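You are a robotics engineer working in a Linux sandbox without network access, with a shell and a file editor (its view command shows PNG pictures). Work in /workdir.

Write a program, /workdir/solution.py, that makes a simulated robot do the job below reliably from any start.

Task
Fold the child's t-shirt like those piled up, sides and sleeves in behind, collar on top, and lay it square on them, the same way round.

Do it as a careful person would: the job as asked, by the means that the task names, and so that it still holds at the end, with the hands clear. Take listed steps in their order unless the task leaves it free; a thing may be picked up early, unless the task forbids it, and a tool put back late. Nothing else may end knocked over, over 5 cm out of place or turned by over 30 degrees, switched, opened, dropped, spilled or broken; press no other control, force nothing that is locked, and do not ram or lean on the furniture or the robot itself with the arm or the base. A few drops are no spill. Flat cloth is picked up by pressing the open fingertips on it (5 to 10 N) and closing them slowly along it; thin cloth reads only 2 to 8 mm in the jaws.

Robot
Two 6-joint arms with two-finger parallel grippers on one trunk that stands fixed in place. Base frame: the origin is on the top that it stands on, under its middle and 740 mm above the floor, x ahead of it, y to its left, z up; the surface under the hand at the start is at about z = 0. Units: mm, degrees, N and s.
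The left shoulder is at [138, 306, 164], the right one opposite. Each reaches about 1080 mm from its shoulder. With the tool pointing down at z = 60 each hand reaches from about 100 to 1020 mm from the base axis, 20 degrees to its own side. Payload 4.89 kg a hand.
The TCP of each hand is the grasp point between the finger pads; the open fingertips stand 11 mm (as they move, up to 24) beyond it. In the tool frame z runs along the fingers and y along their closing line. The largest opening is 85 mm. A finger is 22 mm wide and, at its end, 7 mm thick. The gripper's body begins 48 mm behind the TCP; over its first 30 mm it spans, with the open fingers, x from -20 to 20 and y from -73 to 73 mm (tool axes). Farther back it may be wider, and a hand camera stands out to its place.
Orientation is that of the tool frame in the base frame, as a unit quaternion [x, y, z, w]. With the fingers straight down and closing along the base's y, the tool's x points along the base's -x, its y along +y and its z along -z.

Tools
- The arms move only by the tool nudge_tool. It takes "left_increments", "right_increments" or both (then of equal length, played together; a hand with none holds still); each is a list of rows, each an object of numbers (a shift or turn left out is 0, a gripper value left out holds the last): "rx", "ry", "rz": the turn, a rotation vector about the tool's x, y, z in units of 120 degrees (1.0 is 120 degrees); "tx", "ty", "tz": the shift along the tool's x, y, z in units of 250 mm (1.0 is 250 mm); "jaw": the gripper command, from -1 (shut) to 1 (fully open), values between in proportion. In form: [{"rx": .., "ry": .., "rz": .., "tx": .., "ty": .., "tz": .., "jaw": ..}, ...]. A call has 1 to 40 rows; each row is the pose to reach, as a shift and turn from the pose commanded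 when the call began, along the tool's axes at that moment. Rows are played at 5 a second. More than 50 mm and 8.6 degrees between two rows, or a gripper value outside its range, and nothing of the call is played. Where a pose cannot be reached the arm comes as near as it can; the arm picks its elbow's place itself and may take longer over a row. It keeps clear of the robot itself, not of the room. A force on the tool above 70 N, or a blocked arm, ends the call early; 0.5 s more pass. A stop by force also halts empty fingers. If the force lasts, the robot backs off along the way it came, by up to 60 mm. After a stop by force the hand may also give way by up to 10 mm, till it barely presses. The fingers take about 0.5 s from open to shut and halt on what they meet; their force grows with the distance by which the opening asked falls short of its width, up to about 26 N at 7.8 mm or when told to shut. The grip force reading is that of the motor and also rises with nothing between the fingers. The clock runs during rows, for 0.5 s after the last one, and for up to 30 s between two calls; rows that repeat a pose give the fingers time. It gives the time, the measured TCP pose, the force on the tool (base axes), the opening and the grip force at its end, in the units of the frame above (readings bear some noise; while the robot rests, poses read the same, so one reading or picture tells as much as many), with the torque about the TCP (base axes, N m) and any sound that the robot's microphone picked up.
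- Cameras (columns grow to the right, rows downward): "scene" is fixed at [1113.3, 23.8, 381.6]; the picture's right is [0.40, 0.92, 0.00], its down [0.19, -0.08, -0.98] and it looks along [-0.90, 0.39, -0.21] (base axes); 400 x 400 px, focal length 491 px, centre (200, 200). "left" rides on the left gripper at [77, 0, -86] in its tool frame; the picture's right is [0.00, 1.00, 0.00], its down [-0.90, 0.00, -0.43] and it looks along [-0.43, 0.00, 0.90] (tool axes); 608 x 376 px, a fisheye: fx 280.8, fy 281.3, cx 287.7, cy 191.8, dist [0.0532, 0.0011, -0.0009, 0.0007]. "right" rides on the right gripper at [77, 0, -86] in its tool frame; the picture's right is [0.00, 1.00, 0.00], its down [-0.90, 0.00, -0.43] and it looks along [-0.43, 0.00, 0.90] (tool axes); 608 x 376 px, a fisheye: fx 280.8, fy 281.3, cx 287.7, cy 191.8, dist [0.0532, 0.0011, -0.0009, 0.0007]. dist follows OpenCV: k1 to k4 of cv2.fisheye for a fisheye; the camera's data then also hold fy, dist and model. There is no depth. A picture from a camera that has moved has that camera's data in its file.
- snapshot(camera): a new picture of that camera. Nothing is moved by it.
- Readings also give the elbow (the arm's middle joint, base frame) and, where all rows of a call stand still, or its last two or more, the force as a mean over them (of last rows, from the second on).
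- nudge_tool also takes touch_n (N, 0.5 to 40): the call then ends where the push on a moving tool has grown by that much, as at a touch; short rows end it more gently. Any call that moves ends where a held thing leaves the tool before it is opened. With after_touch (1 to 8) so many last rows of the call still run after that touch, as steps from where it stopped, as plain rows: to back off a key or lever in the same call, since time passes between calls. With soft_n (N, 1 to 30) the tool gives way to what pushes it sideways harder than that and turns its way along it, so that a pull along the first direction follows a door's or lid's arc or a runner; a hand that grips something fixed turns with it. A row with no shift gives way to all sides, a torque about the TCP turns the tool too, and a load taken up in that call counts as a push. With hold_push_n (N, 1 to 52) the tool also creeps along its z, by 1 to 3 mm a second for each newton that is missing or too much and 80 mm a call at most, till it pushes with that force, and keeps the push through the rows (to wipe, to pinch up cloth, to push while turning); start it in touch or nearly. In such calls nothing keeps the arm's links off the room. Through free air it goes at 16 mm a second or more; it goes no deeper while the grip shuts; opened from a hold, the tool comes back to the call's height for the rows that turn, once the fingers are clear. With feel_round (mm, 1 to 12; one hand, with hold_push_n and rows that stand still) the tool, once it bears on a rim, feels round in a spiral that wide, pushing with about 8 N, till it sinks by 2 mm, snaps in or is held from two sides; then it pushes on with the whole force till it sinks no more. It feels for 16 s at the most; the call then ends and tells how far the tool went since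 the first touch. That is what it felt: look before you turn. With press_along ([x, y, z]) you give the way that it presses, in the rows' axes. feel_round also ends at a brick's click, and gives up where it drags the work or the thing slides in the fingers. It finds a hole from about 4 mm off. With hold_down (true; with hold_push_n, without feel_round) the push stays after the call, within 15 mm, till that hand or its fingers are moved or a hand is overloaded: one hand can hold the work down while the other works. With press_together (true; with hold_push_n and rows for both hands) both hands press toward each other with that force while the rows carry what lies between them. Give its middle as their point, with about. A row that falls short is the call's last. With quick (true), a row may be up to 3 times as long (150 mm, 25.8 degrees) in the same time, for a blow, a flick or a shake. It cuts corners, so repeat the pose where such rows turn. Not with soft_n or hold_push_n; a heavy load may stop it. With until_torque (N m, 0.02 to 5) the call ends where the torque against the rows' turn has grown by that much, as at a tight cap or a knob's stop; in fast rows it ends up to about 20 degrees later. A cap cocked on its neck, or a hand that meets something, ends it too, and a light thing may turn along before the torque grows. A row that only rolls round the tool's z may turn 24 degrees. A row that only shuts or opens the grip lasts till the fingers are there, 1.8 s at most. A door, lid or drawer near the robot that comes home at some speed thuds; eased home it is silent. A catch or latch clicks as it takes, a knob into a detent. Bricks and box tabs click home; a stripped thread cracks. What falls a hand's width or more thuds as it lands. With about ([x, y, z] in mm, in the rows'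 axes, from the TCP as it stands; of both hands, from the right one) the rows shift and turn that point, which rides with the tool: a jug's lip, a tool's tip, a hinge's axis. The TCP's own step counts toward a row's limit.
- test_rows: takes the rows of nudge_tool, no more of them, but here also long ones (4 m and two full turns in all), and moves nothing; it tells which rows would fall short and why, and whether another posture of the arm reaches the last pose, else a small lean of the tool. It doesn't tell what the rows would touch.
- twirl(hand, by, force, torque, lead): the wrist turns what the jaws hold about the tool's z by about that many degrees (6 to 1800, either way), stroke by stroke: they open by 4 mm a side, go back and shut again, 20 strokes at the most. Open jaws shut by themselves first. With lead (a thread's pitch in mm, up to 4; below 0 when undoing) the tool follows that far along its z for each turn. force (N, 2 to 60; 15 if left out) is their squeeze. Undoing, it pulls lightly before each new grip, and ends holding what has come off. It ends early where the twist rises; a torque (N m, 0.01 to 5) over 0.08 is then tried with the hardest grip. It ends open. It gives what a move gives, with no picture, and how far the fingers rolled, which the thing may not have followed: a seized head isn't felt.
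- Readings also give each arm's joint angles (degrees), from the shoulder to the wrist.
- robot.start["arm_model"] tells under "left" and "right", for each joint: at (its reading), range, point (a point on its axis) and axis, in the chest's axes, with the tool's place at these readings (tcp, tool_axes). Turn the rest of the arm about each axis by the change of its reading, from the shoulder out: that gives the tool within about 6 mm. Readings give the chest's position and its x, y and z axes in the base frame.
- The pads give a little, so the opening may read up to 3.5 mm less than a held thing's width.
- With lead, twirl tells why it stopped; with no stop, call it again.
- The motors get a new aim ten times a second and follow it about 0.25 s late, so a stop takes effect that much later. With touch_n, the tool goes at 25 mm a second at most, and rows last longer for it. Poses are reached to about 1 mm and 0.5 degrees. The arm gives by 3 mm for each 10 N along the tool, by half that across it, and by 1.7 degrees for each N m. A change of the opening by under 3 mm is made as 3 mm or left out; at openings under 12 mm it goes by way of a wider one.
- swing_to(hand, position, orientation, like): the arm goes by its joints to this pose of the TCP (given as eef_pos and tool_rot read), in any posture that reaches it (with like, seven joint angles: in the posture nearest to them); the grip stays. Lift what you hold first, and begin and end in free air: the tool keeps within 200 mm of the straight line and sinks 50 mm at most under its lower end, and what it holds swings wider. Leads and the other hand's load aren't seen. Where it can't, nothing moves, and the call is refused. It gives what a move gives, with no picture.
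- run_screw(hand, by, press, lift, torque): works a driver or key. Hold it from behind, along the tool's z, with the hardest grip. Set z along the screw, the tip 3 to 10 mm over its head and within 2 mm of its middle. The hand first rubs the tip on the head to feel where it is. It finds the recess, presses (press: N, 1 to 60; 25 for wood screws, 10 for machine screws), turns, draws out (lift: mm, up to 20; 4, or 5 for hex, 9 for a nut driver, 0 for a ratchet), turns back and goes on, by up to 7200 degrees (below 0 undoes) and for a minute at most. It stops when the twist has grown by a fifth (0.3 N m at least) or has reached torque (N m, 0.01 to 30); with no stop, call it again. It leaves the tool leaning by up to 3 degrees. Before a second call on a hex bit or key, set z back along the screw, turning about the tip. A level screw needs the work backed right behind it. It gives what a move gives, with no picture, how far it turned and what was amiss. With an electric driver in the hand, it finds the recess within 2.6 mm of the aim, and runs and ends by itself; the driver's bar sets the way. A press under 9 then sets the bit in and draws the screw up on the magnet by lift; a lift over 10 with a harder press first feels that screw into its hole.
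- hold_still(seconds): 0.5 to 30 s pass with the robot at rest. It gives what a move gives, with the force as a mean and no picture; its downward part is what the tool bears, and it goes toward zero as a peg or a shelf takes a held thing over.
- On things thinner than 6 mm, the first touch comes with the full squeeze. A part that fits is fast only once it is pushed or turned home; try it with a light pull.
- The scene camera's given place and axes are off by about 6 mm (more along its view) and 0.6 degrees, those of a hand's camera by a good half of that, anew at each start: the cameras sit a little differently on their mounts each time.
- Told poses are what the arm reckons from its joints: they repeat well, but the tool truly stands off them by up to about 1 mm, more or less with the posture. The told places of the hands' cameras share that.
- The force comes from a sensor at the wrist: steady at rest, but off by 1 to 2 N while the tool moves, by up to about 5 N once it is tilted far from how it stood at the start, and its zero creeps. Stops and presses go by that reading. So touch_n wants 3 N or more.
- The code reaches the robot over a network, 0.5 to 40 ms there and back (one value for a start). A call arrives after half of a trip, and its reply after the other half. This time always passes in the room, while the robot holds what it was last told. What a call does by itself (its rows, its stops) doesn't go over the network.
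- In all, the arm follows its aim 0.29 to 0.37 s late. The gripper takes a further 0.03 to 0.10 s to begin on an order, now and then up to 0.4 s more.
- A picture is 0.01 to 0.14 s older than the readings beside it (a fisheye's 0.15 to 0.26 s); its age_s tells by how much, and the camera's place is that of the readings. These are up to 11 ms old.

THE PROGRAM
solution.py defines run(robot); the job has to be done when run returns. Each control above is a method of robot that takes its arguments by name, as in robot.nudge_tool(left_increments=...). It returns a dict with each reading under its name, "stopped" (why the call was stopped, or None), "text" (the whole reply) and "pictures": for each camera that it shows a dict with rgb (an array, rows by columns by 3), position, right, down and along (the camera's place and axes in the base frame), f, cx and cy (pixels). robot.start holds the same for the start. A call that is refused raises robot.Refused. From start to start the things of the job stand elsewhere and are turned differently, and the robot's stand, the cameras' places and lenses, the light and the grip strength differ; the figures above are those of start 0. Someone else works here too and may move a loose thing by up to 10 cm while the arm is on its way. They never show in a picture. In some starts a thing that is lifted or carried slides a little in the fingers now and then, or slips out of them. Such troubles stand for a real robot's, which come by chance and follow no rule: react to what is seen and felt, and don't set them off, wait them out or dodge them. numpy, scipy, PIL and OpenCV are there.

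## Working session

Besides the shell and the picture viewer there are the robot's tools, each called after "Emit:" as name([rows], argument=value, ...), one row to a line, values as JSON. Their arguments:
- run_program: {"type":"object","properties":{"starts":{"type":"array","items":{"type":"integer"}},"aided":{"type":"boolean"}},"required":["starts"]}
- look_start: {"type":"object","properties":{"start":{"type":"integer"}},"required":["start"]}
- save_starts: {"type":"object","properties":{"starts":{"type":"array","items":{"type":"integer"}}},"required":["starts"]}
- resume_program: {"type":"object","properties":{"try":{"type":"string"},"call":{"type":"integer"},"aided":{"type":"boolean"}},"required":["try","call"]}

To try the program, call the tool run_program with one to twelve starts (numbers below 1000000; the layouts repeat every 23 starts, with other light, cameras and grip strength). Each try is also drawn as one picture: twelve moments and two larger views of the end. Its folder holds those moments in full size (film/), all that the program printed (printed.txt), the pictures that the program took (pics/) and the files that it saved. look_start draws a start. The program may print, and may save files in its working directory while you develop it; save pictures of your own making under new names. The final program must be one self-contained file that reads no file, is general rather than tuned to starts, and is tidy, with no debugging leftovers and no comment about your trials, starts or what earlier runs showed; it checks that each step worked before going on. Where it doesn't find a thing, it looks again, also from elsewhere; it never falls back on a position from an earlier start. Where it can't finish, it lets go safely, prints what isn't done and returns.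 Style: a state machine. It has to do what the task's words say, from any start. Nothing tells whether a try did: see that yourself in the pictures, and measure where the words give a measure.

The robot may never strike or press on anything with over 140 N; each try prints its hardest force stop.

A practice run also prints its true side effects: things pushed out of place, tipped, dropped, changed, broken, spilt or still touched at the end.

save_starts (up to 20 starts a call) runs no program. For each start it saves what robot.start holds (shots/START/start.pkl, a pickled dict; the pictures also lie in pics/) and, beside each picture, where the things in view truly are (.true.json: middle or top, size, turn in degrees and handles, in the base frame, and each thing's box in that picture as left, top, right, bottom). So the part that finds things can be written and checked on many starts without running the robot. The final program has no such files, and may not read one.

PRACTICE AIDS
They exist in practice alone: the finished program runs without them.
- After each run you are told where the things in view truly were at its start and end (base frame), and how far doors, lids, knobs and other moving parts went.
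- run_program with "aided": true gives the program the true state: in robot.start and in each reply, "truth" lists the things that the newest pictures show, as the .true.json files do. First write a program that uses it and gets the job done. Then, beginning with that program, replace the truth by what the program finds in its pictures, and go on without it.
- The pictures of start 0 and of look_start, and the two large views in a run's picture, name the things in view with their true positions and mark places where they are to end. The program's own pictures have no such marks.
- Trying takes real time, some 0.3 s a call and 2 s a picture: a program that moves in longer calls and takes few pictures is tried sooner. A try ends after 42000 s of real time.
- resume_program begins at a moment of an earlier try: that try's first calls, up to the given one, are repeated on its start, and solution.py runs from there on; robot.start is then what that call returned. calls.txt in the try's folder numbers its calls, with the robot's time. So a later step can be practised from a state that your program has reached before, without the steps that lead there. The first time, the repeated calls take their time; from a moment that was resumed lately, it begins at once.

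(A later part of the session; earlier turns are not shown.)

```bash
cd /workdir; cat src/10_head* src/80_job*
```

```text
"""Spread out a crumpled t-shirt, fold it like those on the pile and lay it on them.

Lengths are in mm and angles in degrees, in the robot's base frame.  The pose of a hand
is [x, y, z, yaw, lean_x, lean_y]: the place of the shut fingertips, the turn about the
vertical, and how far the top of the hand leans toward x and y.
"""
import collections
import contextlib
import copy
import itertools
import math

import cv2
import numpy as np
from scipy import ndimage, optimize
from scipy.spatial import cKDTree
from scipy.spatial.transform import Rotation


class Setback(Exception):
    """A step did not work; the state machine looks again and carries on from what it sees."""


class NoRoom(Setback):
    """The arms cannot make a move with the shirt lying as it does."""


# ---------------------------------------------------------------- plane geometry

def length(v):
    return np.linalg.norm(v, axis=-1)


def unit(v):
    v = np.asarray(v, float)
    return v / np.maximum(length(v), 1e-9)[..., None]


def heading(v):
    v = np.asarray(v, float)
    return np.degrees(np.arctan2(v[..., 1], v[..., 0]))


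def towards(angle):
    angle = np.radians(angle)
    return np.stack([np.cos(angle), np.sin(angle)], -1)


def wrap(angle, period=360.0):
    return (angle + period / 2) % period - period / 2


def left_of(v):
    v = np.asarray(v, float)
    return np.stack([-v[..., 1], v[..., 0]], -1)


def turned(points, angle):
    points = np.asarray(points, float)
    return points * math.cos(math.radians(angle)) + left_of(points) * math.sin(math.radians(angle))


def at_height(points, z):
    points = np.asarray(points, float)[..., :2]
    return np.concatenate([points, np.broadcast_to(z, points.shape[:-1])[..., None]], -1)


def resample(polygon, step):
    """Evenly spaced points along a closed outline."""
    closed = np.vstack([polygon, polygon[:1]])
    run = np.concatenate([[0], np.cumsum(length(np.diff(closed, axis=0)))])
    at = np.linspace(0, run[-1], max(int(run[-1] / step), 3), endpoint=False)
    return np.column_stack([np.interp(at, run, closed[:, 0]), np.interp(at, run, closed[:, 1])])




# ---------------------------------------------------------------- the job

MOST_MOVES, MOST_STEPS = 50, 240
PAT_LEVEL, FLAP = 58.0, 65.0


class Job:
    """The state machine: each state does one step and returns the next state."""

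    def __init__(self, robot):
        self.hands = Hands(robot)
        self.table, self.pile, self.where = [], None, WORK_CENTRE
        self.sight = self.kite = self.tips = self.hem = self.cuffs = self.sheet = self.box = None
        self.face_up, self.tucked, self.halved, self.stacked = False, [], False, False
        self.ends, self.history, self.pats = [], [], 0
        self.failures = collections.Counter()
        self.state, self.missing = self.survey, "the shirt is not folded and on the pile"

    def run(self):
        for _ in range(MOST_STEPS):
            try:
                self.state = self.state()
            except Setback as setback:
                print("%s: %s" % (self.state.__name__, setback))
                self.failures[self.state.__name__] += 3 if isinstance(setback, NoRoom) else 1
                self.state = self.recover
            if self.state is None:
                break
        self.hands.put_down()
        with contextlib.suppress(Setback):
            self.hands.travel({hand: parked(hand) for hand in HANDS})
        print("not done: " + self.missing if self.missing else "done: the shirt lies folded on the pile")

    # ------------------------------------------------------------ looking

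    def look(self, place, height, attempt=0):
        """A picture from above a place, or from as near as a hand gets; each further attempt is from elsewhere."""
        views, attempt = [], attempt + self.failures[self.state.__name__]
        for nearer, yaw, back in itertools.product((0, 120, 240, 400), (0, -40, 40, -90, 90), (15, 90)):
            spot = place + nearer * unit(WORK_CENTRE - place) - back * towards(yaw)
            for hand in sorted(HANDS, key=lambda h: length(place - SHOULDER[h][:2])):
                goals = {OTHER[hand]: parked(OTHER[hand]), hand: pose(spot, height, yaw, 10 * towards(yaw))}
                if len(views) <= attempt and margins(goals, OPEN).min() > ROOMY:
                    views.append((hand, goals))
        if not views:
            raise Setback("no hand can look at the place")
        hand, goals = views[-1]
        self.hands.travel(goals, {hand: OPEN})
        return self.hands.picture(hand)

    def follow_pile(self, picture, least_shift):
        """Take the pile's place from a picture if that shows it well; returns whether it does."""
        for frame, match in find_piles(Sight(picture, self.pile.origin, 260, PILE_TOP - 5)):
            shift = length(frame.origin - self.pile.origin)
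            if match > 0.7 and shift < 140:
                if shift >= least_shift:
                    self.pile = frame
                return True
        return False

    def shirt_in(self, picture, centre, half, z):
        """What a picture shows of the shirt alone, or None."""
        sight = Sight(picture, centre, half, z)
        box = self.pile.place(mirrored([PILE_SIZE / [2, -2] + [6, -4], PILE_SIZE / 2 + [6, 2]]))
        corners = sight.behind(np.vstack([at_height(box, 0.0), at_height(box, PILE_TOP)]))
        pile = sight.plan.fill(cv2.convexHull(corners.astype(np.float32))[:, 0])
        return sight if sight.keep_largest(~pile & (table_margin(self.table, sight.plan.points) > -60)) else None

    def see_shirt(self):
        """Look until the whole shirt is in view from nearly straight above."""
        attempt = 0
        for _ in range(7):
            picture = self.look(self.where, 480, attempt)
            self.follow_pile(picture, 15)
            sight = self.shirt_in(picture, self.where, 420, 14.0 if self.halved else 5.0)
            if sight:
                rim = sight.plan.outline(sight.cloth)
                centre = (rim.min(0) + rim.max(0)) / 2
                shift, self.where = length(centre - self.where), centre
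                if shift < 110 and np.mean(~sight.shows(rim)) <= 0.01 + 0.03 * attempt:
                    return sight
            if not sight or shift < 50:
                attempt += 1
        return None

    def survey(self):
        """Find the table's edges, the pile and the shirt."""
        hands, pictures = self.hands, []
        if hands.reading is hands.robot.start:
            widths = {h: hands.width(h) for h in HANDS}
            pictures += [Picture(hands.reading["pictures"][h], h, hands.aim, widths) for h in HANDS]
        for place, yaw in (((330, 230), 0), ((400, 280), 45), ((450, 200), -30)):
            hands.travel({h: pose(np.multiply(place, [1, SIDE[h]]), 520, yaw * SIDE[h], 8 * towards(yaw * SIDE[h]))
                          for h in HANDS}, dict.fromkeys(HANDS, OPEN))
            pictures += [hands.picture(h) for h in HANDS]
            piles = [pile for p in pictures for pile in find_piles(Sight(p, (450, 0), 800, PILE_TOP - 5))
                     if self.pile is None or length(pile[0].origin - self.pile.origin) < 140]
            if piles:
                self.pile = max(piles, key=lambda pile: pile[1])[0]
            if self.pile:
                self.table = self.table or find_table(
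                    pictures, np.array([SHOULDER[h][:2] for h in HANDS] + [self.pile.origin]))
                sights = [s for s in (self.shirt_in(p, (450, 0), 800, 30.0) for p in pictures[-2:]) if s]
                if sights:
                    self.where = max(sights, key=lambda s: s.cloth.sum()).points().mean(0)
                    return self.examine
        if self.history and not self.failures["lift_off"]:
            return self.lift_off
        self.missing = "the shirt was not found" if self.pile else "the pile was not found"
        return None

    def examine(self):
        """Look at the shirt and choose the most advanced step that it is ready for."""
        if self.stacked:
            return self.check
        if len(self.history) >= MOST_MOVES or self.failures["draw_out"] > 15:
            return None
        self.sight = self.see_shirt()
        if self.sight is None:
            return self.survey
        self.kite = next(iter(self.sight.kites()), None)
        for step in itertools.chain(self.folding_steps(), self.spreading_steps()):
            if self.failures[step.__name__] < 3 and self.history[-2:] != [step.__name__] * 2:
                return step
        return self.draw_out

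    def folding_steps(self):
        if self.kite and self.halved:
            self.box = Box(self.sight, self.kite)
            if self.box.is_folded():
                yield from (self.stack, self.turn_packet)
        elif self.kite:
            self.sheet = Sheet(self.sight, self.kite, self.tucked)
            if self.sheet.is_smooth() and self.sheet.loose:
                yield self.tuck_again
            if self.sheet.is_smooth() and max(self.sheet.excess.values()) < 32:
                yield self.tuck_side if len(self.tucked) < 2 else self.fold_in_half

    def spreading_steps(self):
        sight, kite, self.tucked, self.halved = self.sight, self.kite, [], False
        self.tips = find_tips(sight)
        self.hem = find_hem(sight, self.tips, kite)
        collar_fallen_over = self.hem and self.hem.own(sight.points())[:, 1].max() < 345
        if kite and (not self.hem or sight.kites(550)):
            self.face_up = not self.hem or abs(wrap(kite.collar - self.hem.collar)) < 90
        elif not collar_fallen_over:
            self.face_up = False
        frame = self.hem or (kite and Frame(kite.place(-SHIRT_KITE), kite.collar))
        self.cuffs = frame and find_cuffs(sight, frame)
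        if self.hem and self.face_up:
            laid_by_hem = self.history[-1:] in (["spread_by_hem"], ["unroll_hem"])
            rolled = laid_by_hem and kite and 14 < SHIRT_KITE[1] - self.hem.own(kite.origin)[1] < 55
            yield self.unroll_hem if rolled else self.spread_by_hem
        if self.cuffs:
            yield self.spread_by_cuffs
        if self.hem:
            yield self.spread_by_hem
        if len(self.ends) == 1:
            yield self.spread_by_ends
        if len(self.ends) == 2:
            yield self.spread_by_corner

    # ------------------------------------------------------------ taking hold and laying down

    def ground(self):
        return Ground(self.table, self.pile)

    def can_pinch(self, grip):
        """Whether both fingertips would stand on the table, clear of the pile."""
        fingers = grip.place + np.outer([0, PINCH_WIDTH], grip.outward)
        return pile_margin(self.pile, fingers).min() > 14 and table_margin(self.table, fingers).min() > -5

    def grip_at(self, tip, bite=TIP_BITE):
        """A pinch that takes a tip, turned aside or farther in where the pile or the table's edge is near; or None."""
        grips = (Grip(tip.place - (bite + deeper) * tip.outward, turned(tip.outward, turn))
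                 for deeper in (0, 12, 24, 36) for turn in (0, -35, 35))
        return next(filter(self.can_pinch, grips), None)

    def choose(self, *kinds, sequel=None, tries=8, good=-math.inf):
        """The best possible move; each further kind of move is considered only while no good one is found."""
        found = []
        for moves in kinds:
            if not any(move.merit > good for move in found):
                moves = [move for move in moves if all(self.can_pinch(carry.grip) for carry in move.carries.values())]
                with contextlib.suppress(NoRoom):
                    found.append(best_move(moves, self.hands.can_follow, sequel, tries))
        if not found:
            raise NoRoom("the arms have no room for the move")
        return max(found, key=lambda move: move.merit)

    def has_moved(self, hand, place):
        """Whether the shirt's outline round a place differs from what was seen before."""
        near = Sight(self.hands.picture(hand), place, 180, self.sight.z)
        rim = self.sight.plan.outline(self.sight.cloth)
        rim = rim[(length(rim - place) < 80) & near.shows(rim) & (pile_margin(self.pile, rim) > 40)]
        return len(rim) > 10 and np.percentile(abs(near.depth_at(rim)), 70) > 20

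    def take(self, move, height=-1.0, least=THINNEST):
        """Pinch the cloth for a move, if it still lies as it was seen; a repeated attempt presses harder."""
        self.hands.hover(move.carries)
        hand, carry = next(iter(move.carries.items()))
        if self.has_moved(hand, carry.grip.place):
            self.ends = []
            raise Setback("the shirt is no longer where it was seen")
        self.hands.pinch(move.carries, height - 0.7 * min(self.failures[self.state.__name__], 3))
        self.hands.check_grips(move.carries, least)
        self.ends = []
        self.history.append(self.state.__name__)

    def lay(self, move, first, shift, middle):
        """Go through the last key poses of a move and let go; the cloth's middle is so far from the hands."""
        self.where = move.frame.place((0, middle))
        self.hands.way_back = {hand: carry.keys[-2] for hand, carry in move.carries.items()}
        self.hands.follow(move.carries, first, shift=shift)
        self.hands.let_go(move.carries)
        self.failures.clear()

    # ------------------------------------------------------------ spreading the shirt out

    def lay_in_line(self, move):
        self.face_up, self.tucked, self.halved, self.stacked = False, [], False, False
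        self.hands.follow(move.carries, 1, -1)
        self.lay(move, -1, 40, 190)
        self.ends = [carry.keys[-1, :2] for carry in move.carries.values()]
        return self.examine

    def draw_out(self):
        """Take a corner in one hand and lay the shirt down in a line from it."""
        middle = self.sight.plan.place(np.unravel_index(self.sight.depth.argmax(), self.sight.depth.shape))
        grips = [grip for grip in [*map(self.grip_at, self.tips), Grip(middle, (0, 1))] if grip and self.can_pinch(grip)]
        if not grips:
            raise NoRoom("the shirt lies where it cannot be pinched")
        move = self.choose(drawing_out(self.ground(), grips[self.failures["draw_out"] // 2 % len(grips)]))
        self.take(move)
        return self.lay_in_line(move)

    def spread(self, tips, drape, flips, sequel=None, bite=TIP_BITE):
        """Take two tips, draw the cloth taut between them in the air and lay it down as a sheet."""
        ground, grips, body = self.ground(), [self.grip_at(tip, bite) for tip in tips], self.sight.points().mean(0)
        if None in grips:
            raise NoRoom("a corner lies where it cannot be pinched")
        kinds = [spreading(ground, grips, body, drape, flips, cramped)
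                 for cramped in (False, True)[:1 + (drape.span > CRAMPED_SPAN)]]
        move = self.choose(*kinds, sequel=sequel, good=-15)
        self.take(move)
        self.hands.follow(move.carries, 1, -2)
        self.hands.draw_taut(move.carries)
        self.lay(move, -2, 35, 0.45 * drape.hang)
        self.ends = [carry.keys[-1, :2] for carry in move.carries.values()]
        self.face_up ^= move.flip
        return self.examine

    def spread_by_ends(self):
        """Take the end that the shirt was drawn out by, and the end farthest from it."""
        held = farthest_tip(self.sight, self.ends[0], 80, unit(self.ends[0] - self.sight.points().mean(0)))
        if held is None or not self.tips:
            return self.draw_out
        far = max(self.tips, key=lambda tip: length(tip.place - held.place) - 5 * tip.flaw)
        span = max(length(far.place - held.place) - 20, 400)
        shape = [(-span / 2 - 10, -20), (span / 2 + 10, -20), (150, 220), (90, 265), (-120, 190)]
        return self.spread([held, far], Drape(span, 25, 260, shape, [(10 - span / 2, 10), (105, 220)]), {False: 0, True: 0})

    def spread_by_corner(self):
        """Take a corner that has come to lie open, and the farther of the ends that were held last."""
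        first, second = self.ends
        free = [tip for tip in self.tips if abs(left_of(unit(second - first)) @ (tip.place - first)) > 110]
        if not free:
            return self.draw_out
        if length(free[0].place - first) < length(free[0].place - second):
            first, second = second, first
        held = farthest_tip(self.sight, first, 80, unit(first - second))
        if held is None:
            return self.draw_out
        self.cuffs = [held, free[0]]
        return self.spread_by_cuffs()

    def spread_by_cuffs(self):
        """Take both sleeves and let the body fall open below them; turn it over unless its front is up."""
        span = length(self.cuffs[0].place - self.cuffs[1].place)
        shape = mirrored([(50, -60), (span / 2 + 10, -15), (span / 2 - 30, 50), (140, 70), (145, 265)])
        drape = Drape(span, 30, 300, shape, mirrored([(120, 225)]))
        return self.spread(self.cuffs, drape, {not self.face_up: 0, self.face_up: -40})

    def spread_by_hem(self):
        """Take both corners of the hem and lay the shirt out flat, where the arms have room to fold it."""
        bite = TIP_BITE if self.face_up else TURNOVER_BITE
        tips, margin = [], 0.7 * bite
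        for side in (-1, 1):
            way = self.hem.place(unit([side, -1])) - self.hem.origin
            tips.append(farthest_tip(self.sight, self.hem.place(side * HEM_CORNER), 70, way))
            tips[-1].outward = way

        def sequel(frame):
            shirt = Frame(frame.place((0, -margin)), frame.collar)
            waist = Frame(shirt.place((0, WAIST_LINE)), shirt.collar)
            strip = Packet(waist, 2 * FOLD_LINE, PILE_SIZE[1], RIDGE, STRIP_INSET)
            halving = either_way(*strip.carries(waist, 0.0), waist)
            return 0.7 * sum(trouble(moves) for moves in (tucking(shirt, -1), tucking(shirt, 1), halving))

        span = length(tips[0].place - tips[1].place) + 28 - 1.4 * bite
        drape = Drape(span, 0, SHIRT[:, 1].max() - margin, SHIRT - [0, margin], mirrored([(60, 310)]))
        return self.spread(tips, drape, {not self.face_up: 0}, sequel, bite)

    def unroll_hem(self):
        self.history.append("unroll_hem")
        self.hands.push(best_move(unrolling(self.hem), self.hands.can_follow).carries)
        return self.examine

    # ------------------------------------------------------------ folding

    def tuck(self, side):
        """Fold a side and its sleeve in behind, so that the print and the collar come into the middle."""
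        sheet = self.sheet
        middle = side * np.clip(sheet.kite[0] * (1.5 if self.tucked else 1.0), -12, 12)
        hem_line = FOLD_LINE - 7 if side in self.tucked else np.clip(sheet.hem[side] - FLAP, 72, 83)
        move = self.choose(tucking(sheet.frame, side, (hem_line, FOLD_LINE + middle)))
        self.take(move, least=2.2)
        self.hands.follow(move.carries, 1, 2, shift=30)
        self.lay(move, 2, 25, 190)
        return self.examine

    def tuck_side(self):
        side = -self.tucked[0] if self.tucked else 1
        state = self.tuck(side)
        self.tucked.append(side)
        return state

    def tuck_again(self):
        return self.tuck(self.sheet.loose[0])

    def lift_packet(self, move, height):
        self.take(move, height, 4.0)
        self.hands.follow(move.carries, 1, -1, shift=35)

    def make_ready(self, packet, height):
        """Lay a packet on the table where the arms have room to take it to the pile."""
        def sequel(fold):
            return trouble(stacking(Packet(fold, packet.width, packet.size), self.pile))

        kinds = [readying(self.ground(), packet, self.pile, wider) for wider in (0, packet.inset - 18)]
        move = self.choose(*kinds, sequel=sequel, tries=5)
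        self.lift_packet(move, height)
        self.halved = True
        self.lay(move, -1, 25, packet.size / 2)
        return self.examine

    def fold_in_half(self):
        """Lift the strip by its waist and lay it down with the hem half below."""
        strip = Box(self.sight, self.kite)
        line = strip.length - (SHIRT[:, 1].max() - WAIST_LINE)
        fold = Frame(strip.frame.place((0, line)), strip.frame.collar)
        return self.make_ready(Packet(fold, strip.width, strip.length - line, RIDGE, STRIP_INSET), 1.0)

    def packet(self):
        return Packet(self.box.frame, self.box.base, self.box.length)

    def turn_packet(self):
        return self.make_ready(self.packet(), 2.0)

    def stack(self):
        """Measure the pile from above and lay the folded shirt on it."""
        if not any(self.follow_pile(self.look(self.pile.origin, 330, attempt), 0) for attempt in range(3)):
            raise Setback("the pile is not in view")
        packet = self.packet()
        move = self.choose(stacking(packet, self.pile))
        self.lift_packet(move, 2.0)
        self.stacked, self.pats = True, 0
        self.lay(move, -1, 25, packet.size / 2)
        return self.check

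    def check(self):
        """Make sure that the shirt lies square on the pile, with nothing sticking out."""
        for attempt in range(3):
            self.sight = Sight(self.look(self.pile.origin, 330, attempt), self.pile.origin, 260, PILE_TOP + 16)
            for kite in self.sight.kites() if self.sight.keep_largest() else []:
                self.box = Box(self.sight, kite)
                square = self.box.is_square_on(self.pile)
                self.missing = None if square else self.missing
                if 14 + 8 * self.pats * square < self.box.flare < 70 and self.pats < 3:
                    return self.pat_square
                if square:
                    return None
        self.missing = "the shirt does not lie neatly folded on the pile"
        return self.lift_off if len(self.history) < MOST_MOVES - 10 else None

    def pat_square(self):
        """Push the shoulders in, which spread while the packet hung; they spring back by about half."""
        self.missing, self.pats = "the shirt is not squared up on the pile", self.pats + 1
        level = self.pile.own(self.box.frame.place((0, self.box.length - PAT_LEVEL)))[1]
        width = max(self.box.base - 14 - 7 * self.pats, 132)
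        self.hands.push(best_move(patting(self.pile, level, width), self.hands.can_follow).carries)
        return self.check

    # ------------------------------------------------------------ after a setback

    def lift_off(self):
        """Take the shirt off the pile to begin again."""
        self.stacked = self.stacked and self.failures["lift_off"] < 2
        ground, grips = self.ground(), [Grip(self.pile.origin, towards(self.pile.collar + turn)) for turn in (0, 90)]
        move = best_move([move for grip in grips for move in drawing_out(ground, grip)], self.hands.can_follow)
        self.take(move, PILE_TOP)
        return self.lay_in_line(move)

    def recover(self):
        """Put down whatever the hands still hold, without dropping it."""
        hands = self.hands
        if self.failures["recover"] > 1:
            hands.put_down()
        holding = [h for h in HANDS if hands.holds(h) and hands.aim[h][2] > 90][:1]
        hands.release([h for h in HANDS if h not in holding and (hands.shut[h] or hands.aim[h][2] < 90)])
        hands.make_room()
        if not holding:
            return self.examine
        hand = holding[0]
        hands.travel({OTHER[hand]: parked(OTHER[hand]), hand: raised(hands.aim[hand], max(hands.aim[hand][2], 400))})
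        hands.travel({hand: pose(WORK_CENTRE, 450)})
        move = best_move(drawing_out(self.ground(), Grip(WORK_CENTRE, (0, 1)), holding), hands.can_follow)
        move.carries[hand].keys[1, 2] = 450
        return self.lay_in_line(move)


def run(robot):
    Job(robot).run()
```

```bash
cd /workdir; cat src/20_arms* src/70_hands*
```

```text
# ---------------------------------------------------------------- the arms

HANDS = ("left", "right")
OTHER = {"left": "right", "right": "left"}
SIDE = {"left": 1, "right": -1}
SHOULDER = {"left": np.array([60.0, 420.0, 164.0]), "right": np.array([60.0, -420.0, 164.0])}
UPPER_ARM, FOREARM, WRIST_OFFSET, WRIST_LINK, HAND_LENGTH = 425.0, 392.0, 134.0, 100.0, 266.0
FINGERTIP = 24.0
OPEN, THINNEST, THICKEST = 85.0, 0.9, 18.0
ROW_SHIFT, ROW_TURN = 46.0, 8.0
TRAVEL_HEIGHT = 130.0
FINGERS_DOWN = Rotation.from_quat([0, 1, 0, 0])
ROOMY, TIGHT = 18.0, -3.0
TRUNK = np.array([[-20, 0, 20, 76], [-15, 0, 85, 60]] + [[-25, 0, z, 30] for z in range(140, 1000, 45)], float)


def pose(place, z, yaw=0.0, lean=(0.0, 0.0)):
    return np.array([place[0], place[1], z, yaw, lean[0], lean[1]], float)


def raised(hand_pose, z):
    return pose(hand_pose, z, hand_pose[3], hand_pose[4:])


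def swing(lean):
    lean = np.asarray(lean, float)
    return Rotation.from_rotvec(at_height(left_of(lean), 0.0), degrees=True)


def orientation(poses):
    yaw = poses[..., 3:4] * np.array([0.0, 0.0, 1.0])
    return swing(poses[..., 4:]) * Rotation.from_rotvec(yaw, degrees=True) * FINGERS_DOWN


def finger_reach(width):
    """How far the fingertips stand beyond the TCP at an opening."""
    return 11.0 + 0.92 * (math.sqrt(57.15 ** 2 - (width / 2 - 4.9) ** 2) - 43.0)


def arm_shape(hand, poses, width=45.0):
    """Spheres (n, k, 4) that cover an arm at these poses, and how far each is within reach."""
    axes = orientation(poses).as_matrix()
    x, y, z = axes[..., 0], axes[..., 1], axes[..., 2]
    tip, shoulder = poses[:, :3], SHOULDER[hand]
    wrist = tip - HAND_LENGTH * z
    radius = length(wrist[:, :2] - shoulder[:2])
    bearing = heading(wrist - shoulder) + SIDE[hand] * np.degrees(
        np.arcsin(WRIST_OFFSET / np.maximum(radius, WRIST_OFFSET)))
    ahead = at_height(towards(bearing), 0.0)
    inward = -SIDE[hand] * at_height(towards(bearing + 90), 0.0)
    link = unit(np.cross(z, -SIDE[hand] * inward))
    knee = wrist - WRIST_LINK * link
    span = knee - WRIST_OFFSET * inward - shoulder
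    out, far = (span * ahead).sum(-1), length(span)
    rise = np.arctan2(span[:, 2], out) + np.arccos(np.clip(
        (far ** 2 + UPPER_ARM ** 2 - FOREARM ** 2) / (2 * far * UPPER_ARM), -1, 1))
    elbow = shoulder + UPPER_ARM * at_height(ahead * np.cos(rise)[:, None], np.sin(rise))
    roll = np.degrees(np.arctan2(-(link * y).sum(-1), -(link * x).sum(-1)))
    roll = poses[:, 3] - bearing + wrap(roll - poses[:, 3] + bearing)
    slack = np.minimum.reduce([UPPER_ARM + FOREARM - 5 - far, far - 140, radius - WRIST_OFFSET - 25,
                               3 * (172 - abs(roll)), 3 * (165 - abs(bearing)), 3 * (68 - length(poses[:, 4:]))])
    rods = [(shoulder - [0, 0, 130] + 0 * tip, shoulder + 0 * tip, 95, 3),
            (shoulder + 60 * inward, shoulder + 140 * inward, 88, 3),
            (0.8 * shoulder + 0.2 * elbow + 138 * inward, 0.15 * shoulder + 0.85 * elbow + 138 * inward, 66, 5),
            (elbow + 155 * inward, elbow + 30 * inward, 92, 3),
            (0.85 * elbow + 0.15 * (shoulder + span), shoulder + span, 48, 6),
            (shoulder + span, knee, 38, 3),
            (knee - 50 * link, wrist, 35, 3),
            (wrist - 15 * z, tip - 105 * z, 47, 5),
            (tip - 129 * z + 76 * x, tip - 125 * z + 55 * x, 23, 2),
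            (tip - 86 * z - (width / 2 + 20) * y, tip - 86 * z + (width / 2 + 20) * y, 25, 3),
            (tip - 38 * z - (width / 2 + 4) * y, tip - 38 * z + (width / 2 + 4) * y, 15, 2),
            (tip - 12 * z - width / 2 * y, tip - 12 * z + width / 2 * y, 13, 2)]
    spheres = [np.column_stack([a + (b - a) * part, np.full(len(tip), size)])
               for a, b, size, count in rods for part in np.linspace(0, 1, count)]
    return np.stack(spheres, 1), slack


def gap(first, second):
    """The least distance between two sets of spheres, for each pose."""
    a, b = first[..., :3], np.swapaxes(second[..., :3], -1, -2)
    apart = np.sqrt(abs((a * a).sum(-1)[..., :, None] + (b * b).sum(-2)[..., None, :] - 2 * a @ b))
    return ((apart - second[..., None, :, 3]).min(-1) - first[..., 3]).min(-1)


def own_room(hand, poses, width=45.0):
    """The spheres of one arm and its margin to its limits, to itself, to the trunk and to its fingertips' level."""
    spheres, slack = arm_shape(hand, poses, width)
    to_itself = gap(spheres[:, 23:], spheres[:, :10])
    to_level = (spheres[:, 20:-4, 2] - spheres[:, 20:-4, 3]).min(1) - poses[:, 2] + 12
    return spheres, np.minimum.reduce([slack, to_itself, gap(spheres[:, 6:], TRUNK), to_level])


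def margins(paths, width=45.0):
    """The margins of both arms along paths of equal length."""
    (left, left_room), (right, right_room) = (own_room(h, np.atleast_2d(paths[h]), width) for h in HANDS)
    return np.minimum(np.minimum(left_room, right_room), gap(left, right))


def parked(hand):
    return pose((400, 520 * SIDE[hand]), 380)


def rows_through(keys, shift=ROW_SHIFT):
    """Split key poses of both hands into rows that the robot accepts; returns rows and key numbers."""
    count = max(len(path) for path in keys.values())
    keys = {h: np.array(list(path) + [path[-1]] * (count - len(path))) for h, path in keys.items()}
    at = []
    for k in range(count - 1):
        steps = [path[k + 1] - path[k] for path in keys.values()]
        needed = max(max((length(s[:3]) + 0.5 * length(s[4:])) / shift, length(s[3:]) * 1.05 / ROW_TURN)
                     for s in steps)
        at.extend(k + np.arange(1, math.ceil(max(needed, 1)) + 1) / math.ceil(max(needed, 1)))
    return {h: np.column_stack([np.interp(at, range(count), c) for c in path.T]) for h, path in keys.items()}


def thinned(poses, most):
    return poses[np.linspace(len(poses) - 1, 0, min(len(poses), most)).round().astype(int)[::-1]]


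def increments(start, poses):
    """Poses as the robot wants them: shifts and turns from a start, along the tool's axes there."""
    both = np.vstack([start, poses])
    turns = orientation(both)
    tcp = both[:, :3] - turns.apply([0, 0, FINGERTIP])
    angles = (turns[0].inv() * turns).as_rotvec(degrees=True)
    for k in range(1, len(angles)):
        if length(angles[k] - angles[k - 1]) > 180:
            angles[k] -= 360 * unit(angles[k])
    steps = np.hstack([turns[0].inv().apply(tcp - tcp[0]) / 250, angles / 120])[1:]
    return [dict(zip(("tx", "ty", "tz", "rx", "ry", "rz"), step.tolist())) for step in steps]


class Arms:
    """Moves both hands through poses and keeps track of what was commanded."""

    def __init__(self, robot):
        self.robot = robot
        self.reading = robot.start
        self.shut = dict.fromkeys(HANDS, False)
        self.aim, self.way_back = {}, {}
        self.chance = np.random.default_rng(0)
        for hand in HANDS:
            self.aim[hand] = self.measured(hand)

    def measured(self, hand):
        turn = Rotation.from_quat(self.reading[hand + "_tool_rot"])
        along = turn.apply([0, 0, 1])
        lean = -unit(along[:2]) * math.degrees(math.acos(np.clip(-along[2], -1, 1)))
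        yaw = heading((swing(lean).inv() * turn).apply([-1, 0, 0]))
        tip = np.array(self.reading[hand + "_eef_pos"]) + FINGERTIP * along
        bearing = heading(tip - SHOULDER[hand])
        near = self.aim[hand][3] if hand in self.aim else bearing
        return pose(tip, tip[2], near + wrap(yaw - near), lean)

    def width(self, hand):
        return self.reading[hand + "_width"]

    def holds(self, hand, least=THINNEST):
        return self.shut[hand] and least < self.width(hand) < THICKEST

    def play(self, rows, jaws=None, **options):
        """Send rows of poses, with an opening (one, or one a row) for some hands; returns why it stopped."""
        count = len(next(iter(rows.values())))
        for first in range(0, count, 40):
            part, call = slice(first, first + 40), {}
            for hand, poses in rows.items():
                call[hand + "_increments"] = increments(self.aim[hand], poses[part])
                if jaws and hand in jaws:
                    for row, width in zip(call[hand + "_increments"], np.broadcast_to(jaws[hand], count)[part]):
                        row["jaw"] = float(2 * width / OPEN - 1)
                        self.shut[hand] = width == 0
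            self.reading = self.robot.nudge_tool(**call, **options)
            stopped = self.reading["stopped"]
            for hand, poses in rows.items():
                self.aim[hand] = poses[part][-1]
                reached = self.measured(hand)
                if length(reached[:3] - self.aim[hand][:3]) > 10:
                    stopped = stopped or "the %s hand fell short" % hand
            if stopped:
                self.aim.update({hand: self.measured(hand) for hand in rows})
                return stopped
        return None

    def move(self, keys, jaws=None, shift=ROW_SHIFT, **options):
        """Move through key poses in straight lines; any stop that was not asked for is a setback."""
        rows = rows_through({h: [self.aim[h], *path] for h, path in keys.items()}, shift)
        stopped = self.play(rows, jaws, **options)
        if stopped and not ("touch_n" in options and "as was asked" in stopped):
            raise Setback(stopped)
        return bool(stopped)

    def routes(self, goals):
        """Rows that take the hands to their goals over the cloth, those with most room for the arms first."""
        goals = {h: goals.get(h, self.aim[h]) for h in HANDS}
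        moving = [h for h in HANDS if length(goals[h] - self.aim[h]) > 1]
        above, end = ({h: raised(p[h], max(p[h][2], TRAVEL_HEIGHT)) if h in moving else p[h] for h in HANDS}
                      for p in (self.aim, goals))
        ways_out = [[above]]
        if self.way_back:
            back = {**above, **{h: self.way_back[h] for h in moving if h in self.way_back}}
            ways_out += [[back], [above, back]]
        routes = []
        for way_out in ways_out:
            start = way_out[-1]
            aside = {h: parked(h) if h in moving else start[h] for h in HANDS}
            detours = [[]] + [[{**start, h: end[h]}] for h in moving] + [[aside]]
            for hand in moving:
                upright = pose(start[hand] + 0.3 * (end[hand] - start[hand]) + [60, 0, 0, 0, 0, 0], 330, start[hand][3])
                detours += [[{**start, hand: aside[hand]}, {**end, hand: aside[hand]}],
                            [{**start, hand: aside[hand]}, aside], [{**start, hand: upright}]]
            routes += [[self.aim, *way_out, *detour, end, goals] for detour in detours]
        tight = []
        for stops in sorted(routes, key=len):
            stops = [b for a, b in zip(stops, stops[1:]) if any(length(a[h] - b[h]) > 1 for h in HANDS)] or [goals]
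            rows = rows_through({h: [self.aim[h]] + [stop[h] for stop in stops] for h in HANDS})
            lack = np.maximum(ROOMY - margins(rows), 0)
            if lack.any():
                tight.append(((lack ** 2).sum() + len(lack), rows))
            else:
                yield rows
        yield from (rows for _, rows in sorted(tight, key=lambda route: route[0]))

    def would_follow(self, rows):
        """Ask the robot whether its arms could follow rows of poses from where they are."""
        call = {hand + "_increments": [dict(row, jaw=0.0) for row in increments(self.aim[hand], thinned(poses, 40))]
                for hand, poses in rows.items()}
        try:
            return "fall short" not in self.robot.test_rows(**call)["text"]
        except self.robot.Refused:
            return True

    def can_follow(self, paths):
        """Whether the arms could get to the start of these paths and follow them."""
        count = max(len(path) for path in paths.values())
        paths = {h: paths.get(h, np.tile(parked(h), (count, 1))) for h in HANDS}
        route = next(self.routes({h: paths[h][0] for h in HANDS}))
        return self.would_follow({h: np.vstack([thinned(route[h], 41 - count), paths[h][1:]]) for h in HANDS})

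    def travel(self, goals, jaws=None):
        """Take the hands to their goals; jaws that open do so at the end."""
        rows = next(filter(self.would_follow, itertools.islice(self.routes(goals), 12)), None)
        if rows is None:
            raise Setback("the arms find no way to their goals")
        late = np.arange(len(rows["left"]), 0, -1) <= 2
        self.way_back = {}
        stopped = self.play(rows, {h: np.where(late, width, min(max(self.width(h), 30), width))
                                   for h, width in (jaws or {}).items()})
        if stopped:
            raise Setback(stopped)

    def make_room(self):
        """If the arms are hemmed in, raise, shift and lean the hands a little, whichever way frees them most."""
        if margins(self.aim)[0] < 2 * ROOMY:
            steps = dict(zip(HANDS, self.chance.uniform([-60, -60, 0, -15, -15, -15], [60, 60, 50, 15, 15, 15], (2, 400, 6))))
            room = sum(np.minimum(margins({h: self.aim[h] + part * steps[h] for h in HANDS}), 60) for part in (0.1, 0.4, 1))
            ways = (rows_through({h: [self.aim[h], self.aim[h] + steps[h][k]] for h in HANDS}) for k in np.argsort(-room)[:20])
            rows = next(filter(self.would_follow, ways), None)
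            if rows:
                self.play(rows)
# ---------------------------------------------------------------- handling cloth

def opening_rows(key, outward, widths, heights):
    """Poses that keep the inner fingertip where the shut tips of a key pose are while the jaws change."""
    edge, closing, fingers = orientation(key).as_matrix().T
    closing = closing * np.sign(closing[:2] @ outward)
    return np.array([key + np.r_[fingers * (FINGERTIP - finger_reach(width)) + closing * width / 2
                                 + [0, 0, height + 11 * abs(edge[2])], 0, 0, 0]
                     for width, height in zip(widths, heights)])


class Hands(Arms):
    """The ways in which the hands take cloth, carry it and let it go."""

    def picture(self, hand):
        data = self.robot.snapshot(camera=hand)["pictures"][hand]
        return Picture(data, hand, {h: self.measured(h) for h in HANDS}, {h: self.width(h) for h in HANDS})

    def hover(self, carries):
        goals = {h: parked(h) for h in HANDS}
        for hand, carry in carries.items():
            goals[hand] = opening_rows(carry.keys[0], carry.grip.outward, [carry.opening], [0])[0]
            goals[hand][2] = TRAVEL_HEIGHT
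        self.travel(goals, {hand: carry.opening for hand, carry in carries.items()})

    def pinch(self, carries, height):
        """Press the open fingertips on the cloth at this height, draw them shut along it and lift a little."""
        widths = PINCH_WIDTH * np.array([1, 1, 1, 1, 1, 1, 0.75, 0.5, 0.25, 0, 0, 0, 0, 0])
        heights = height + np.array([88, 48, 18, 5, 0.2, 0, 0, 0, 0, 0, 0.1, 0.2, 0.3, 12])
        rows = {h: opening_rows(c.keys[0], c.grip.outward, widths, heights) for h, c in carries.items()}
        stopped = self.play(rows, dict.fromkeys(carries, widths))
        if stopped:
            raise Setback(stopped)

    def check_grips(self, hands, least=THINNEST):
        for hand in hands:
            if not self.holds(hand, least):
                raise Setback("the %s hand holds too little cloth" % hand)

    def follow(self, carries, first, last=None, shift=ROW_SHIFT):
        """Carry the cloth through some of the key poses."""
        self.move({h: carry.keys[first:last] for h, carry in carries.items()}, shift=shift)
        self.check_grips(carries)

    def draw_taut(self, carries):
        """Move the hands apart till the cloth pulls, and keep them a little nearer than that from there on."""
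        left, right = (carries[hand].keys for hand in HANDS)
        if self.move({hand: carry.keys[-2:-1] for hand, carry in carries.items()}, shift=10, touch_n=3):
            across = left[-2:, :2] - right[-2:, :2]
            spare = np.maximum(length(across) - length(self.aim["left"][:2] - self.aim["right"][:2]) + 8, 0)
            left[-2:, :2] -= unit(across) * spare[:, None] / 2
            right[-2:, :2] += unit(across) * spare[:, None] / 2
        self.check_grips(carries)

    def let_go(self, carries):
        """Open, and stroke the pinched ridge flat on the way out."""
        rows = {}
        for hand, carry in carries.items():
            low = opening_rows(self.aim[hand], carry.leave, [10, 20, 30, 30], [0, 0, 0, 0.2])
            sweep = [low[-1] + np.r_[carry.leave * carry.stroke * part, up, 0, 0, 0]
                     for part, up in ((0.35, 1), (0.7, 3), (0.95, 20), (1, 50))]
            rows[hand] = np.vstack([low, sweep])
        stopped = self.play(rows, dict.fromkeys(carries, [30] * 8))
        if stopped:
            raise Setback(stopped)

    def push(self, pushes):
        """Come down with shut fingers, go slowly through the key poses with their lowest edge, and rise again."""
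        self.hover(pushes)
        keys = {}
        for hand, push in pushes.items():
            edge = abs(orientation(push.keys[0]).as_matrix()[2, :2]) @ [11, 7]
            keys[hand] = push.keys + [0, 0, edge, 0, 0, 0]
        down = {h: k[0] + np.outer([88, 44, 12, 0], [0, 0, 1, 0, 0, 0]) for h, k in keys.items()}
        up = {h: k[-1] + np.outer([25, 60], [0, 0, 1, 0, 0, 0]) for h, k in keys.items()}
        along_cloth = rows_through({h: [k[0], *k] for h, k in keys.items()}, 12)
        stopped = self.play({h: np.vstack([down[h], along_cloth[h], up[h]]) for h in keys})
        if stopped:
            raise Setback(stopped)

    def release(self, hands):
        """Open these hands where they are and draw them up."""
        if hands:
            self.play({h: self.aim[h] + np.outer([1, 2, 3, 25, 50], [0, 0, 1, 0, 0, 0]) for h in hands},
                      dict.fromkeys(hands, PINCH_WIDTH))

    def put_down(self):
        """Lower whatever the hands hold and let it go."""
        holding = [h for h in HANDS if self.holds(h)]
        if holding:
            self.play(rows_through({h: [self.aim[h], raised(self.aim[h], min(self.aim[h][2], PILE_TOP + 30))]
                                    for h in holding}))
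        self.release([h for h in HANDS if self.shut[h]])
```

```bash
cd /workdir; cat src/30_camera* src/40_scene* 
```

```text
# ---------------------------------------------------------------- pictures

class Picture:
    """A picture of a hand camera, with the pixels that show the robot itself marked."""

    def __init__(self, data, hand, poses, widths):
        self.rgb = np.asarray(data["rgb"], np.float32)
        self.place = np.array(data["position"], float)
        self.axes = np.array([data["right"], data["down"], data["along"]], float)
        self.focal = np.array([data["f"], data.get("fy", data["f"])])
        self.centre = np.array([data["cx"], data["cy"]])
        self.distortion = np.array(data["dist"], float)
        self.clear = np.ones(self.rgb.shape[:2], np.uint8)
        self.hide_fingers(poses[hand], widths[hand])
        self.hide_spheres(TRUNK)
        for arm in HANDS:
            spheres = arm_shape(arm, poses[arm][None], widths[arm])[0][0]
            self.hide_spheres(spheres[:20] if arm == hand else spheres)

    def pixels(self, points):
        ray = (np.asarray(points, float) - self.place) @ self.axes.T
        off_axis = length(ray[..., :2]) + 1e-9
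        angle = np.arctan2(off_axis, ray[..., 2])
        bent = angle * np.polyval([*self.distortion[::-1], 1], np.minimum(angle, 1.5) ** 2)
        return self.centre + self.focal * ray[..., :2] * (bent / off_axis)[..., None]

    def hide(self, points):
        cv2.fillConvexPoly(self.clear, cv2.convexHull(self.pixels(points).round().astype(np.int32)), 0)

    def hide_fingers(self, hand_pose, width):
        turn, tip = orientation(hand_pose), finger_reach(width) - FINGERTIP
        boxes = [((-24, 24), (-45, 45), (-100, -72))]
        for side in (-1, 1):
            inner = side * width / 2
            boxes.append(((-14, 14), (inner - 3 * side, inner + 13 * side), (tip - 45, tip + 3)))
            boxes.append(((-20, 20), (inner - 4 * side, inner + 30 * side), (-80, tip - 44)))
        for box in boxes:
            grid = list(itertools.product(*(np.linspace(a, b, 3) for a, b in box)))
            self.hide(hand_pose[:3] + turn.apply(grid))

    def hide_spheres(self, spheres):
        ring = towards(np.arange(0, 360, 30))
        for sphere in spheres:
            sight = sphere[:3] - self.place
            radius = min(1.3 * sphere[3] + 8, 0.35 * sphere[3] + 52)
            if unit(sight) @ self.axes[2] > 0.1 and length(sight) > 1.3 * radius:
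                across = unit(np.cross(sight, self.axes[0] + 0.01 * self.axes[1]))
                self.hide(sphere[:3] + radius * ring @ [across, np.cross(unit(sight), across)])


class Plan:
    """The table seen from straight above: a square of cells, rows along x and columns along y."""

    def __init__(self, centre, half, cell=2.0):
        self.cell = cell
        self.corner = np.asarray(centre, float)[:2] - half
        self.size = int(2 * half / cell)
        self.points = self.place(np.stack(np.mgrid[:self.size, :self.size], -1))

    def place(self, cells):
        return self.corner + np.asarray(cells, float) * self.cell

    def cells(self, points):
        return (np.asarray(points, float) - self.corner) / self.cell

    def sample(self, image, points, outside=0.0):
        cells = np.moveaxis(self.cells(np.atleast_2d(points)), -1, 0)
        return ndimage.map_coordinates(np.asarray(image, np.float32), cells, order=1, cval=outside)

    def fill(self, *polygons):
        mask = np.zeros((self.size, self.size), np.uint8)
        for polygon in polygons:
            cv2.fillPoly(mask, [(self.cells(polygon)[:, ::-1] * 8).round().astype(np.int32)], 1, shift=3)
        return mask > 0

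    def outline(self, mask):
        contours, _ = cv2.findContours(mask.astype(np.uint8), cv2.RETR_EXTERNAL, cv2.CHAIN_APPROX_NONE)
        return self.place(max(contours, key=cv2.contourArea)[:, 0, ::-1])

    def depth(self, mask):
        """The distance to the edge of a mask: positive inside, negative outside."""
        inside, outside = (np.minimum(cv2.distanceTransform(m.astype(np.uint8), cv2.DIST_L2, 5), self.size)
                           for m in (mask, ~mask))
        return np.where(mask, inside - 0.5, 0.5 - outside) * self.cell

    def project(self, picture, z):
        """What a picture shows at height z: colours, and where nothing hides them."""
        u, v = np.moveaxis(picture.pixels(at_height(self.points, z)).astype(np.float32), -1, 0)
        return (cv2.remap(picture.rgb, u, v, cv2.INTER_LINEAR, borderMode=cv2.BORDER_REPLICATE),
                cv2.remap(picture.clear, u, v, cv2.INTER_NEAREST) > 0)


def disc(radius):
    return cv2.getStructuringElement(cv2.MORPH_ELLIPSE, (2 * int(radius) + 1,) * 2)


def grown(mask, radius):
    return cv2.dilate(mask.astype(np.uint8), disc(radius)) > 0


def opened(mask, radius):
    return cv2.morphologyEx(mask.astype(np.uint8), cv2.MORPH_OPEN, disc(radius)) > 0


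def patches(mask, least):
    """The connected parts of a mask that have at least so many cells, largest first."""
    count, labels, stats, _ = cv2.connectedComponentsWithStats(mask.astype(np.uint8))
    return [labels == k for k in sorted(range(1, count), key=lambda k: -stats[k, 4]) if stats[k, 4] >= least]


def colour_masks(rgb):
    """Masks of the cloth as a whole and of the red and the yellow half of the kite printed on its chest."""
    red, green, blue = np.moveaxis(cv2.GaussianBlur(rgb, (0, 0), 0.7), -1, 0)
    total = red + green + blue + 20
    teal = opened((blue - red > 0.04 * total) & (green - red > 0.02 * total), 1)
    near = grown(teal, 12) & (red > 90)
    reds = opened(near & (red - green > 0.18 * total), 1)
    yellows = opened(near & ~reds & (np.minimum(red, green) - blue > 0.14 * total), 1)
    cloth = cv2.morphologyEx((teal | reds | yellows).astype(np.uint8), cv2.MORPH_CLOSE, disc(2))
    return ndimage.binary_fill_holes(cloth), reds, yellows


# ---------------------------------------------------------------- the table and the pile

def mirrored(half):
    """A whole outline from its right half, which runs from the bottom to the top."""
    half = np.array(half, float)
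    return np.vstack([half, half[::-1] * [-1, 1]])


class Frame:
    """Where a shirt-shaped thing lies: its own y points to the collar."""

    def __init__(self, origin, collar):
        self.origin, self.collar = np.array(origin, float), float(wrap(collar))

    def place(self, points):
        return self.origin + turned(points, self.collar - 90)

    def own(self, points):
        return turned(np.asarray(points, float) - self.origin, 90 - self.collar)


PILE_SIZE, PILE_TOP = np.array([180.0, 199.0]), 41.0
PILE_OUTLINE = mirrored([(68, -94), (82, -83), (85, 58), (76, 73), (52, 83), (45, 92), (20, 84), (1, 82)])
PILE_KITE = np.array([0.0, -10.0])


def find_table(pictures, known):
    """The table's edges as (outward normal, offset): straight edges at z = 0 in two pictures or more."""
    plan, edges = Plan((450, 0), 880, 4.0), []
    for picture in pictures:
        rgb, clear = plan.project(picture, 0.0)
        clear = ~grown(~clear | colour_masks(rgb)[0], 5)
        smooth = cv2.GaussianBlur(np.log(rgb + 15), (0, 0), 1.2)
        dx, dy = np.gradient(smooth, axis=(0, 1))
        xx, yy, xy = (cv2.blur((a * b).sum(-1), (3, 3)) for a, b in ((dx, dx), (dy, dy), (dx, dy)))
        strength = np.sqrt(np.hypot(xx - yy, 2 * xy))
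        keep = clear & (strength > 0.012)
        edges.append((plan.points[keep], heading(np.column_stack([(xx - yy)[keep], 2 * xy[keep]])) / 2,
                      np.minimum(strength[keep] / 0.04, 1)))
    offsets = np.arange(-400, 1300, 4.0)
    support = np.zeros((360, len(offsets) - 1))
    for angle in range(360):
        votes = []
        for points, normal, weight in edges:
            along = abs(wrap(normal - angle, 180)) < 10
            votes.append(np.histogram(points[along] @ towards(angle), offsets, weights=weight[along])[0])
        votes = np.sort(ndimage.gaussian_filter1d(np.array(votes), 1, axis=1), axis=0)
        support[angle] = votes[-2] * (offsets[:-1] > (known @ towards(angle)).max() + 40)
    first = int(np.argmax(support.max(1).reshape(4, 90).sum(0)))
    table = []
    for angle in range(first, 360, 90):
        votes = support[angle]
        peaks = np.nonzero((votes >= max(20, 0.45 * votes.max())) & (votes == ndimage.maximum_filter1d(votes, 9)))[0]
        if len(peaks):
            table.append((towards(angle), offsets[peaks[0]] + 2))
    return table


def table_margin(table, points):
    return np.min([np.full(points.shape[:-1], 1000.0)] + [offset - points @ normal for normal, offset in table], 0)


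def pile_margin(pile, points):
    beyond = abs(pile.own(points)) - PILE_SIZE / 2
    return length(np.maximum(beyond, 0)) + np.minimum(beyond.max(-1), 0)


class Sight:
    """The cloth that a picture shows at a height, laid out on a plan."""

    def __init__(self, picture, centre, half, z):
        self.picture, self.z = picture, z
        self.plan = Plan(centre, half)
        rgb, clear = self.plan.project(picture, z)
        self.cloth, self.reds, self.yellows = (mask & clear for mask in colour_masks(rgb))
        self.clear = ~grown(~clear, 2)
        self.keep(self.cloth)

    def keep(self, mask):
        self.cloth = mask
        self.depth = self.plan.depth(mask)

    def keep_largest(self, allowed=True):
        """Keep only the largest piece of cloth where it is allowed; returns whether there is one."""
        parts = patches(opened(self.cloth & allowed, 1), 1000)
        if parts:
            self.keep(parts[0])
        return bool(parts)

    def points(self):
        return self.plan.points[self.cloth]

    def depth_at(self, points):
        return self.plan.sample(self.depth, points, -50)

    def shows(self, points):
        return self.plan.sample(self.clear, points) > 0.9

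    def behind(self, points):
        """Where points in space appear on the plan."""
        eye = self.picture.place
        return eye[:2] + (points[:, :2] - eye[:2]) * ((eye[2] - self.z) / (eye[2] - points[:, 2]))[:, None]

    def kites(self, least=300):
        """The frames of the kite prints with so many mm2 of each half in view; the yellow is on the wearer's right."""
        kites = []
        for patch in patches(grown((self.reds | self.yellows) & self.cloth, 1), 2 * least / self.plan.cell ** 2):
            halves = [self.plan.points[patch & colour] for colour in (self.reds, self.yellows)]
            if min(len(half) for half in halves) * self.plan.cell ** 2 > least:
                red, yellow = (half.mean(0) for half in halves)
                kites.append(Frame((red + yellow) / 2, heading(yellow - red) - 90))
        return kites

    def settle(self, rim, guess, turns=(0,)):
        """Fit the points of a rim to the cloth's edge; returns their frame and the share that matches."""
        def misses(p):
            points = Frame(guess.origin + p[:2], guess.collar + p[2]).place(rim)
            return self.depth_at(points) * self.shows(points)

        def slopes(p):
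            return np.column_stack([misses(p + step) - misses(p - step) for step in 0.5 * np.eye(3)])

        best = min((optimize.least_squares(misses, [0.0, 0.0, turn], slopes, loss="cauchy", f_scale=4,
                                           x_scale=5, max_nfev=25, xtol=1e-3) for turn in turns),
                   key=lambda result: result.cost)
        frame = Frame(guess.origin + best.x[:2], guess.collar + best.x[2])
        return frame, np.mean((abs(best.fun) < 8) & self.shows(frame.place(rim)))


def find_piles(sight):
    """Whatever looks like a folded shirt, as (frame, share of its outline that matches)."""
    found = []
    for kite in sight.kites():
        frame, match = sight.settle(resample(PILE_OUTLINE, 6), Frame(kite.place(-PILE_KITE), kite.collar), (-10, 0, 10))
        if match > 0.4 and length(frame.own(kite.origin) - PILE_KITE) < 25:
            found.append((frame, match))
    return found
```

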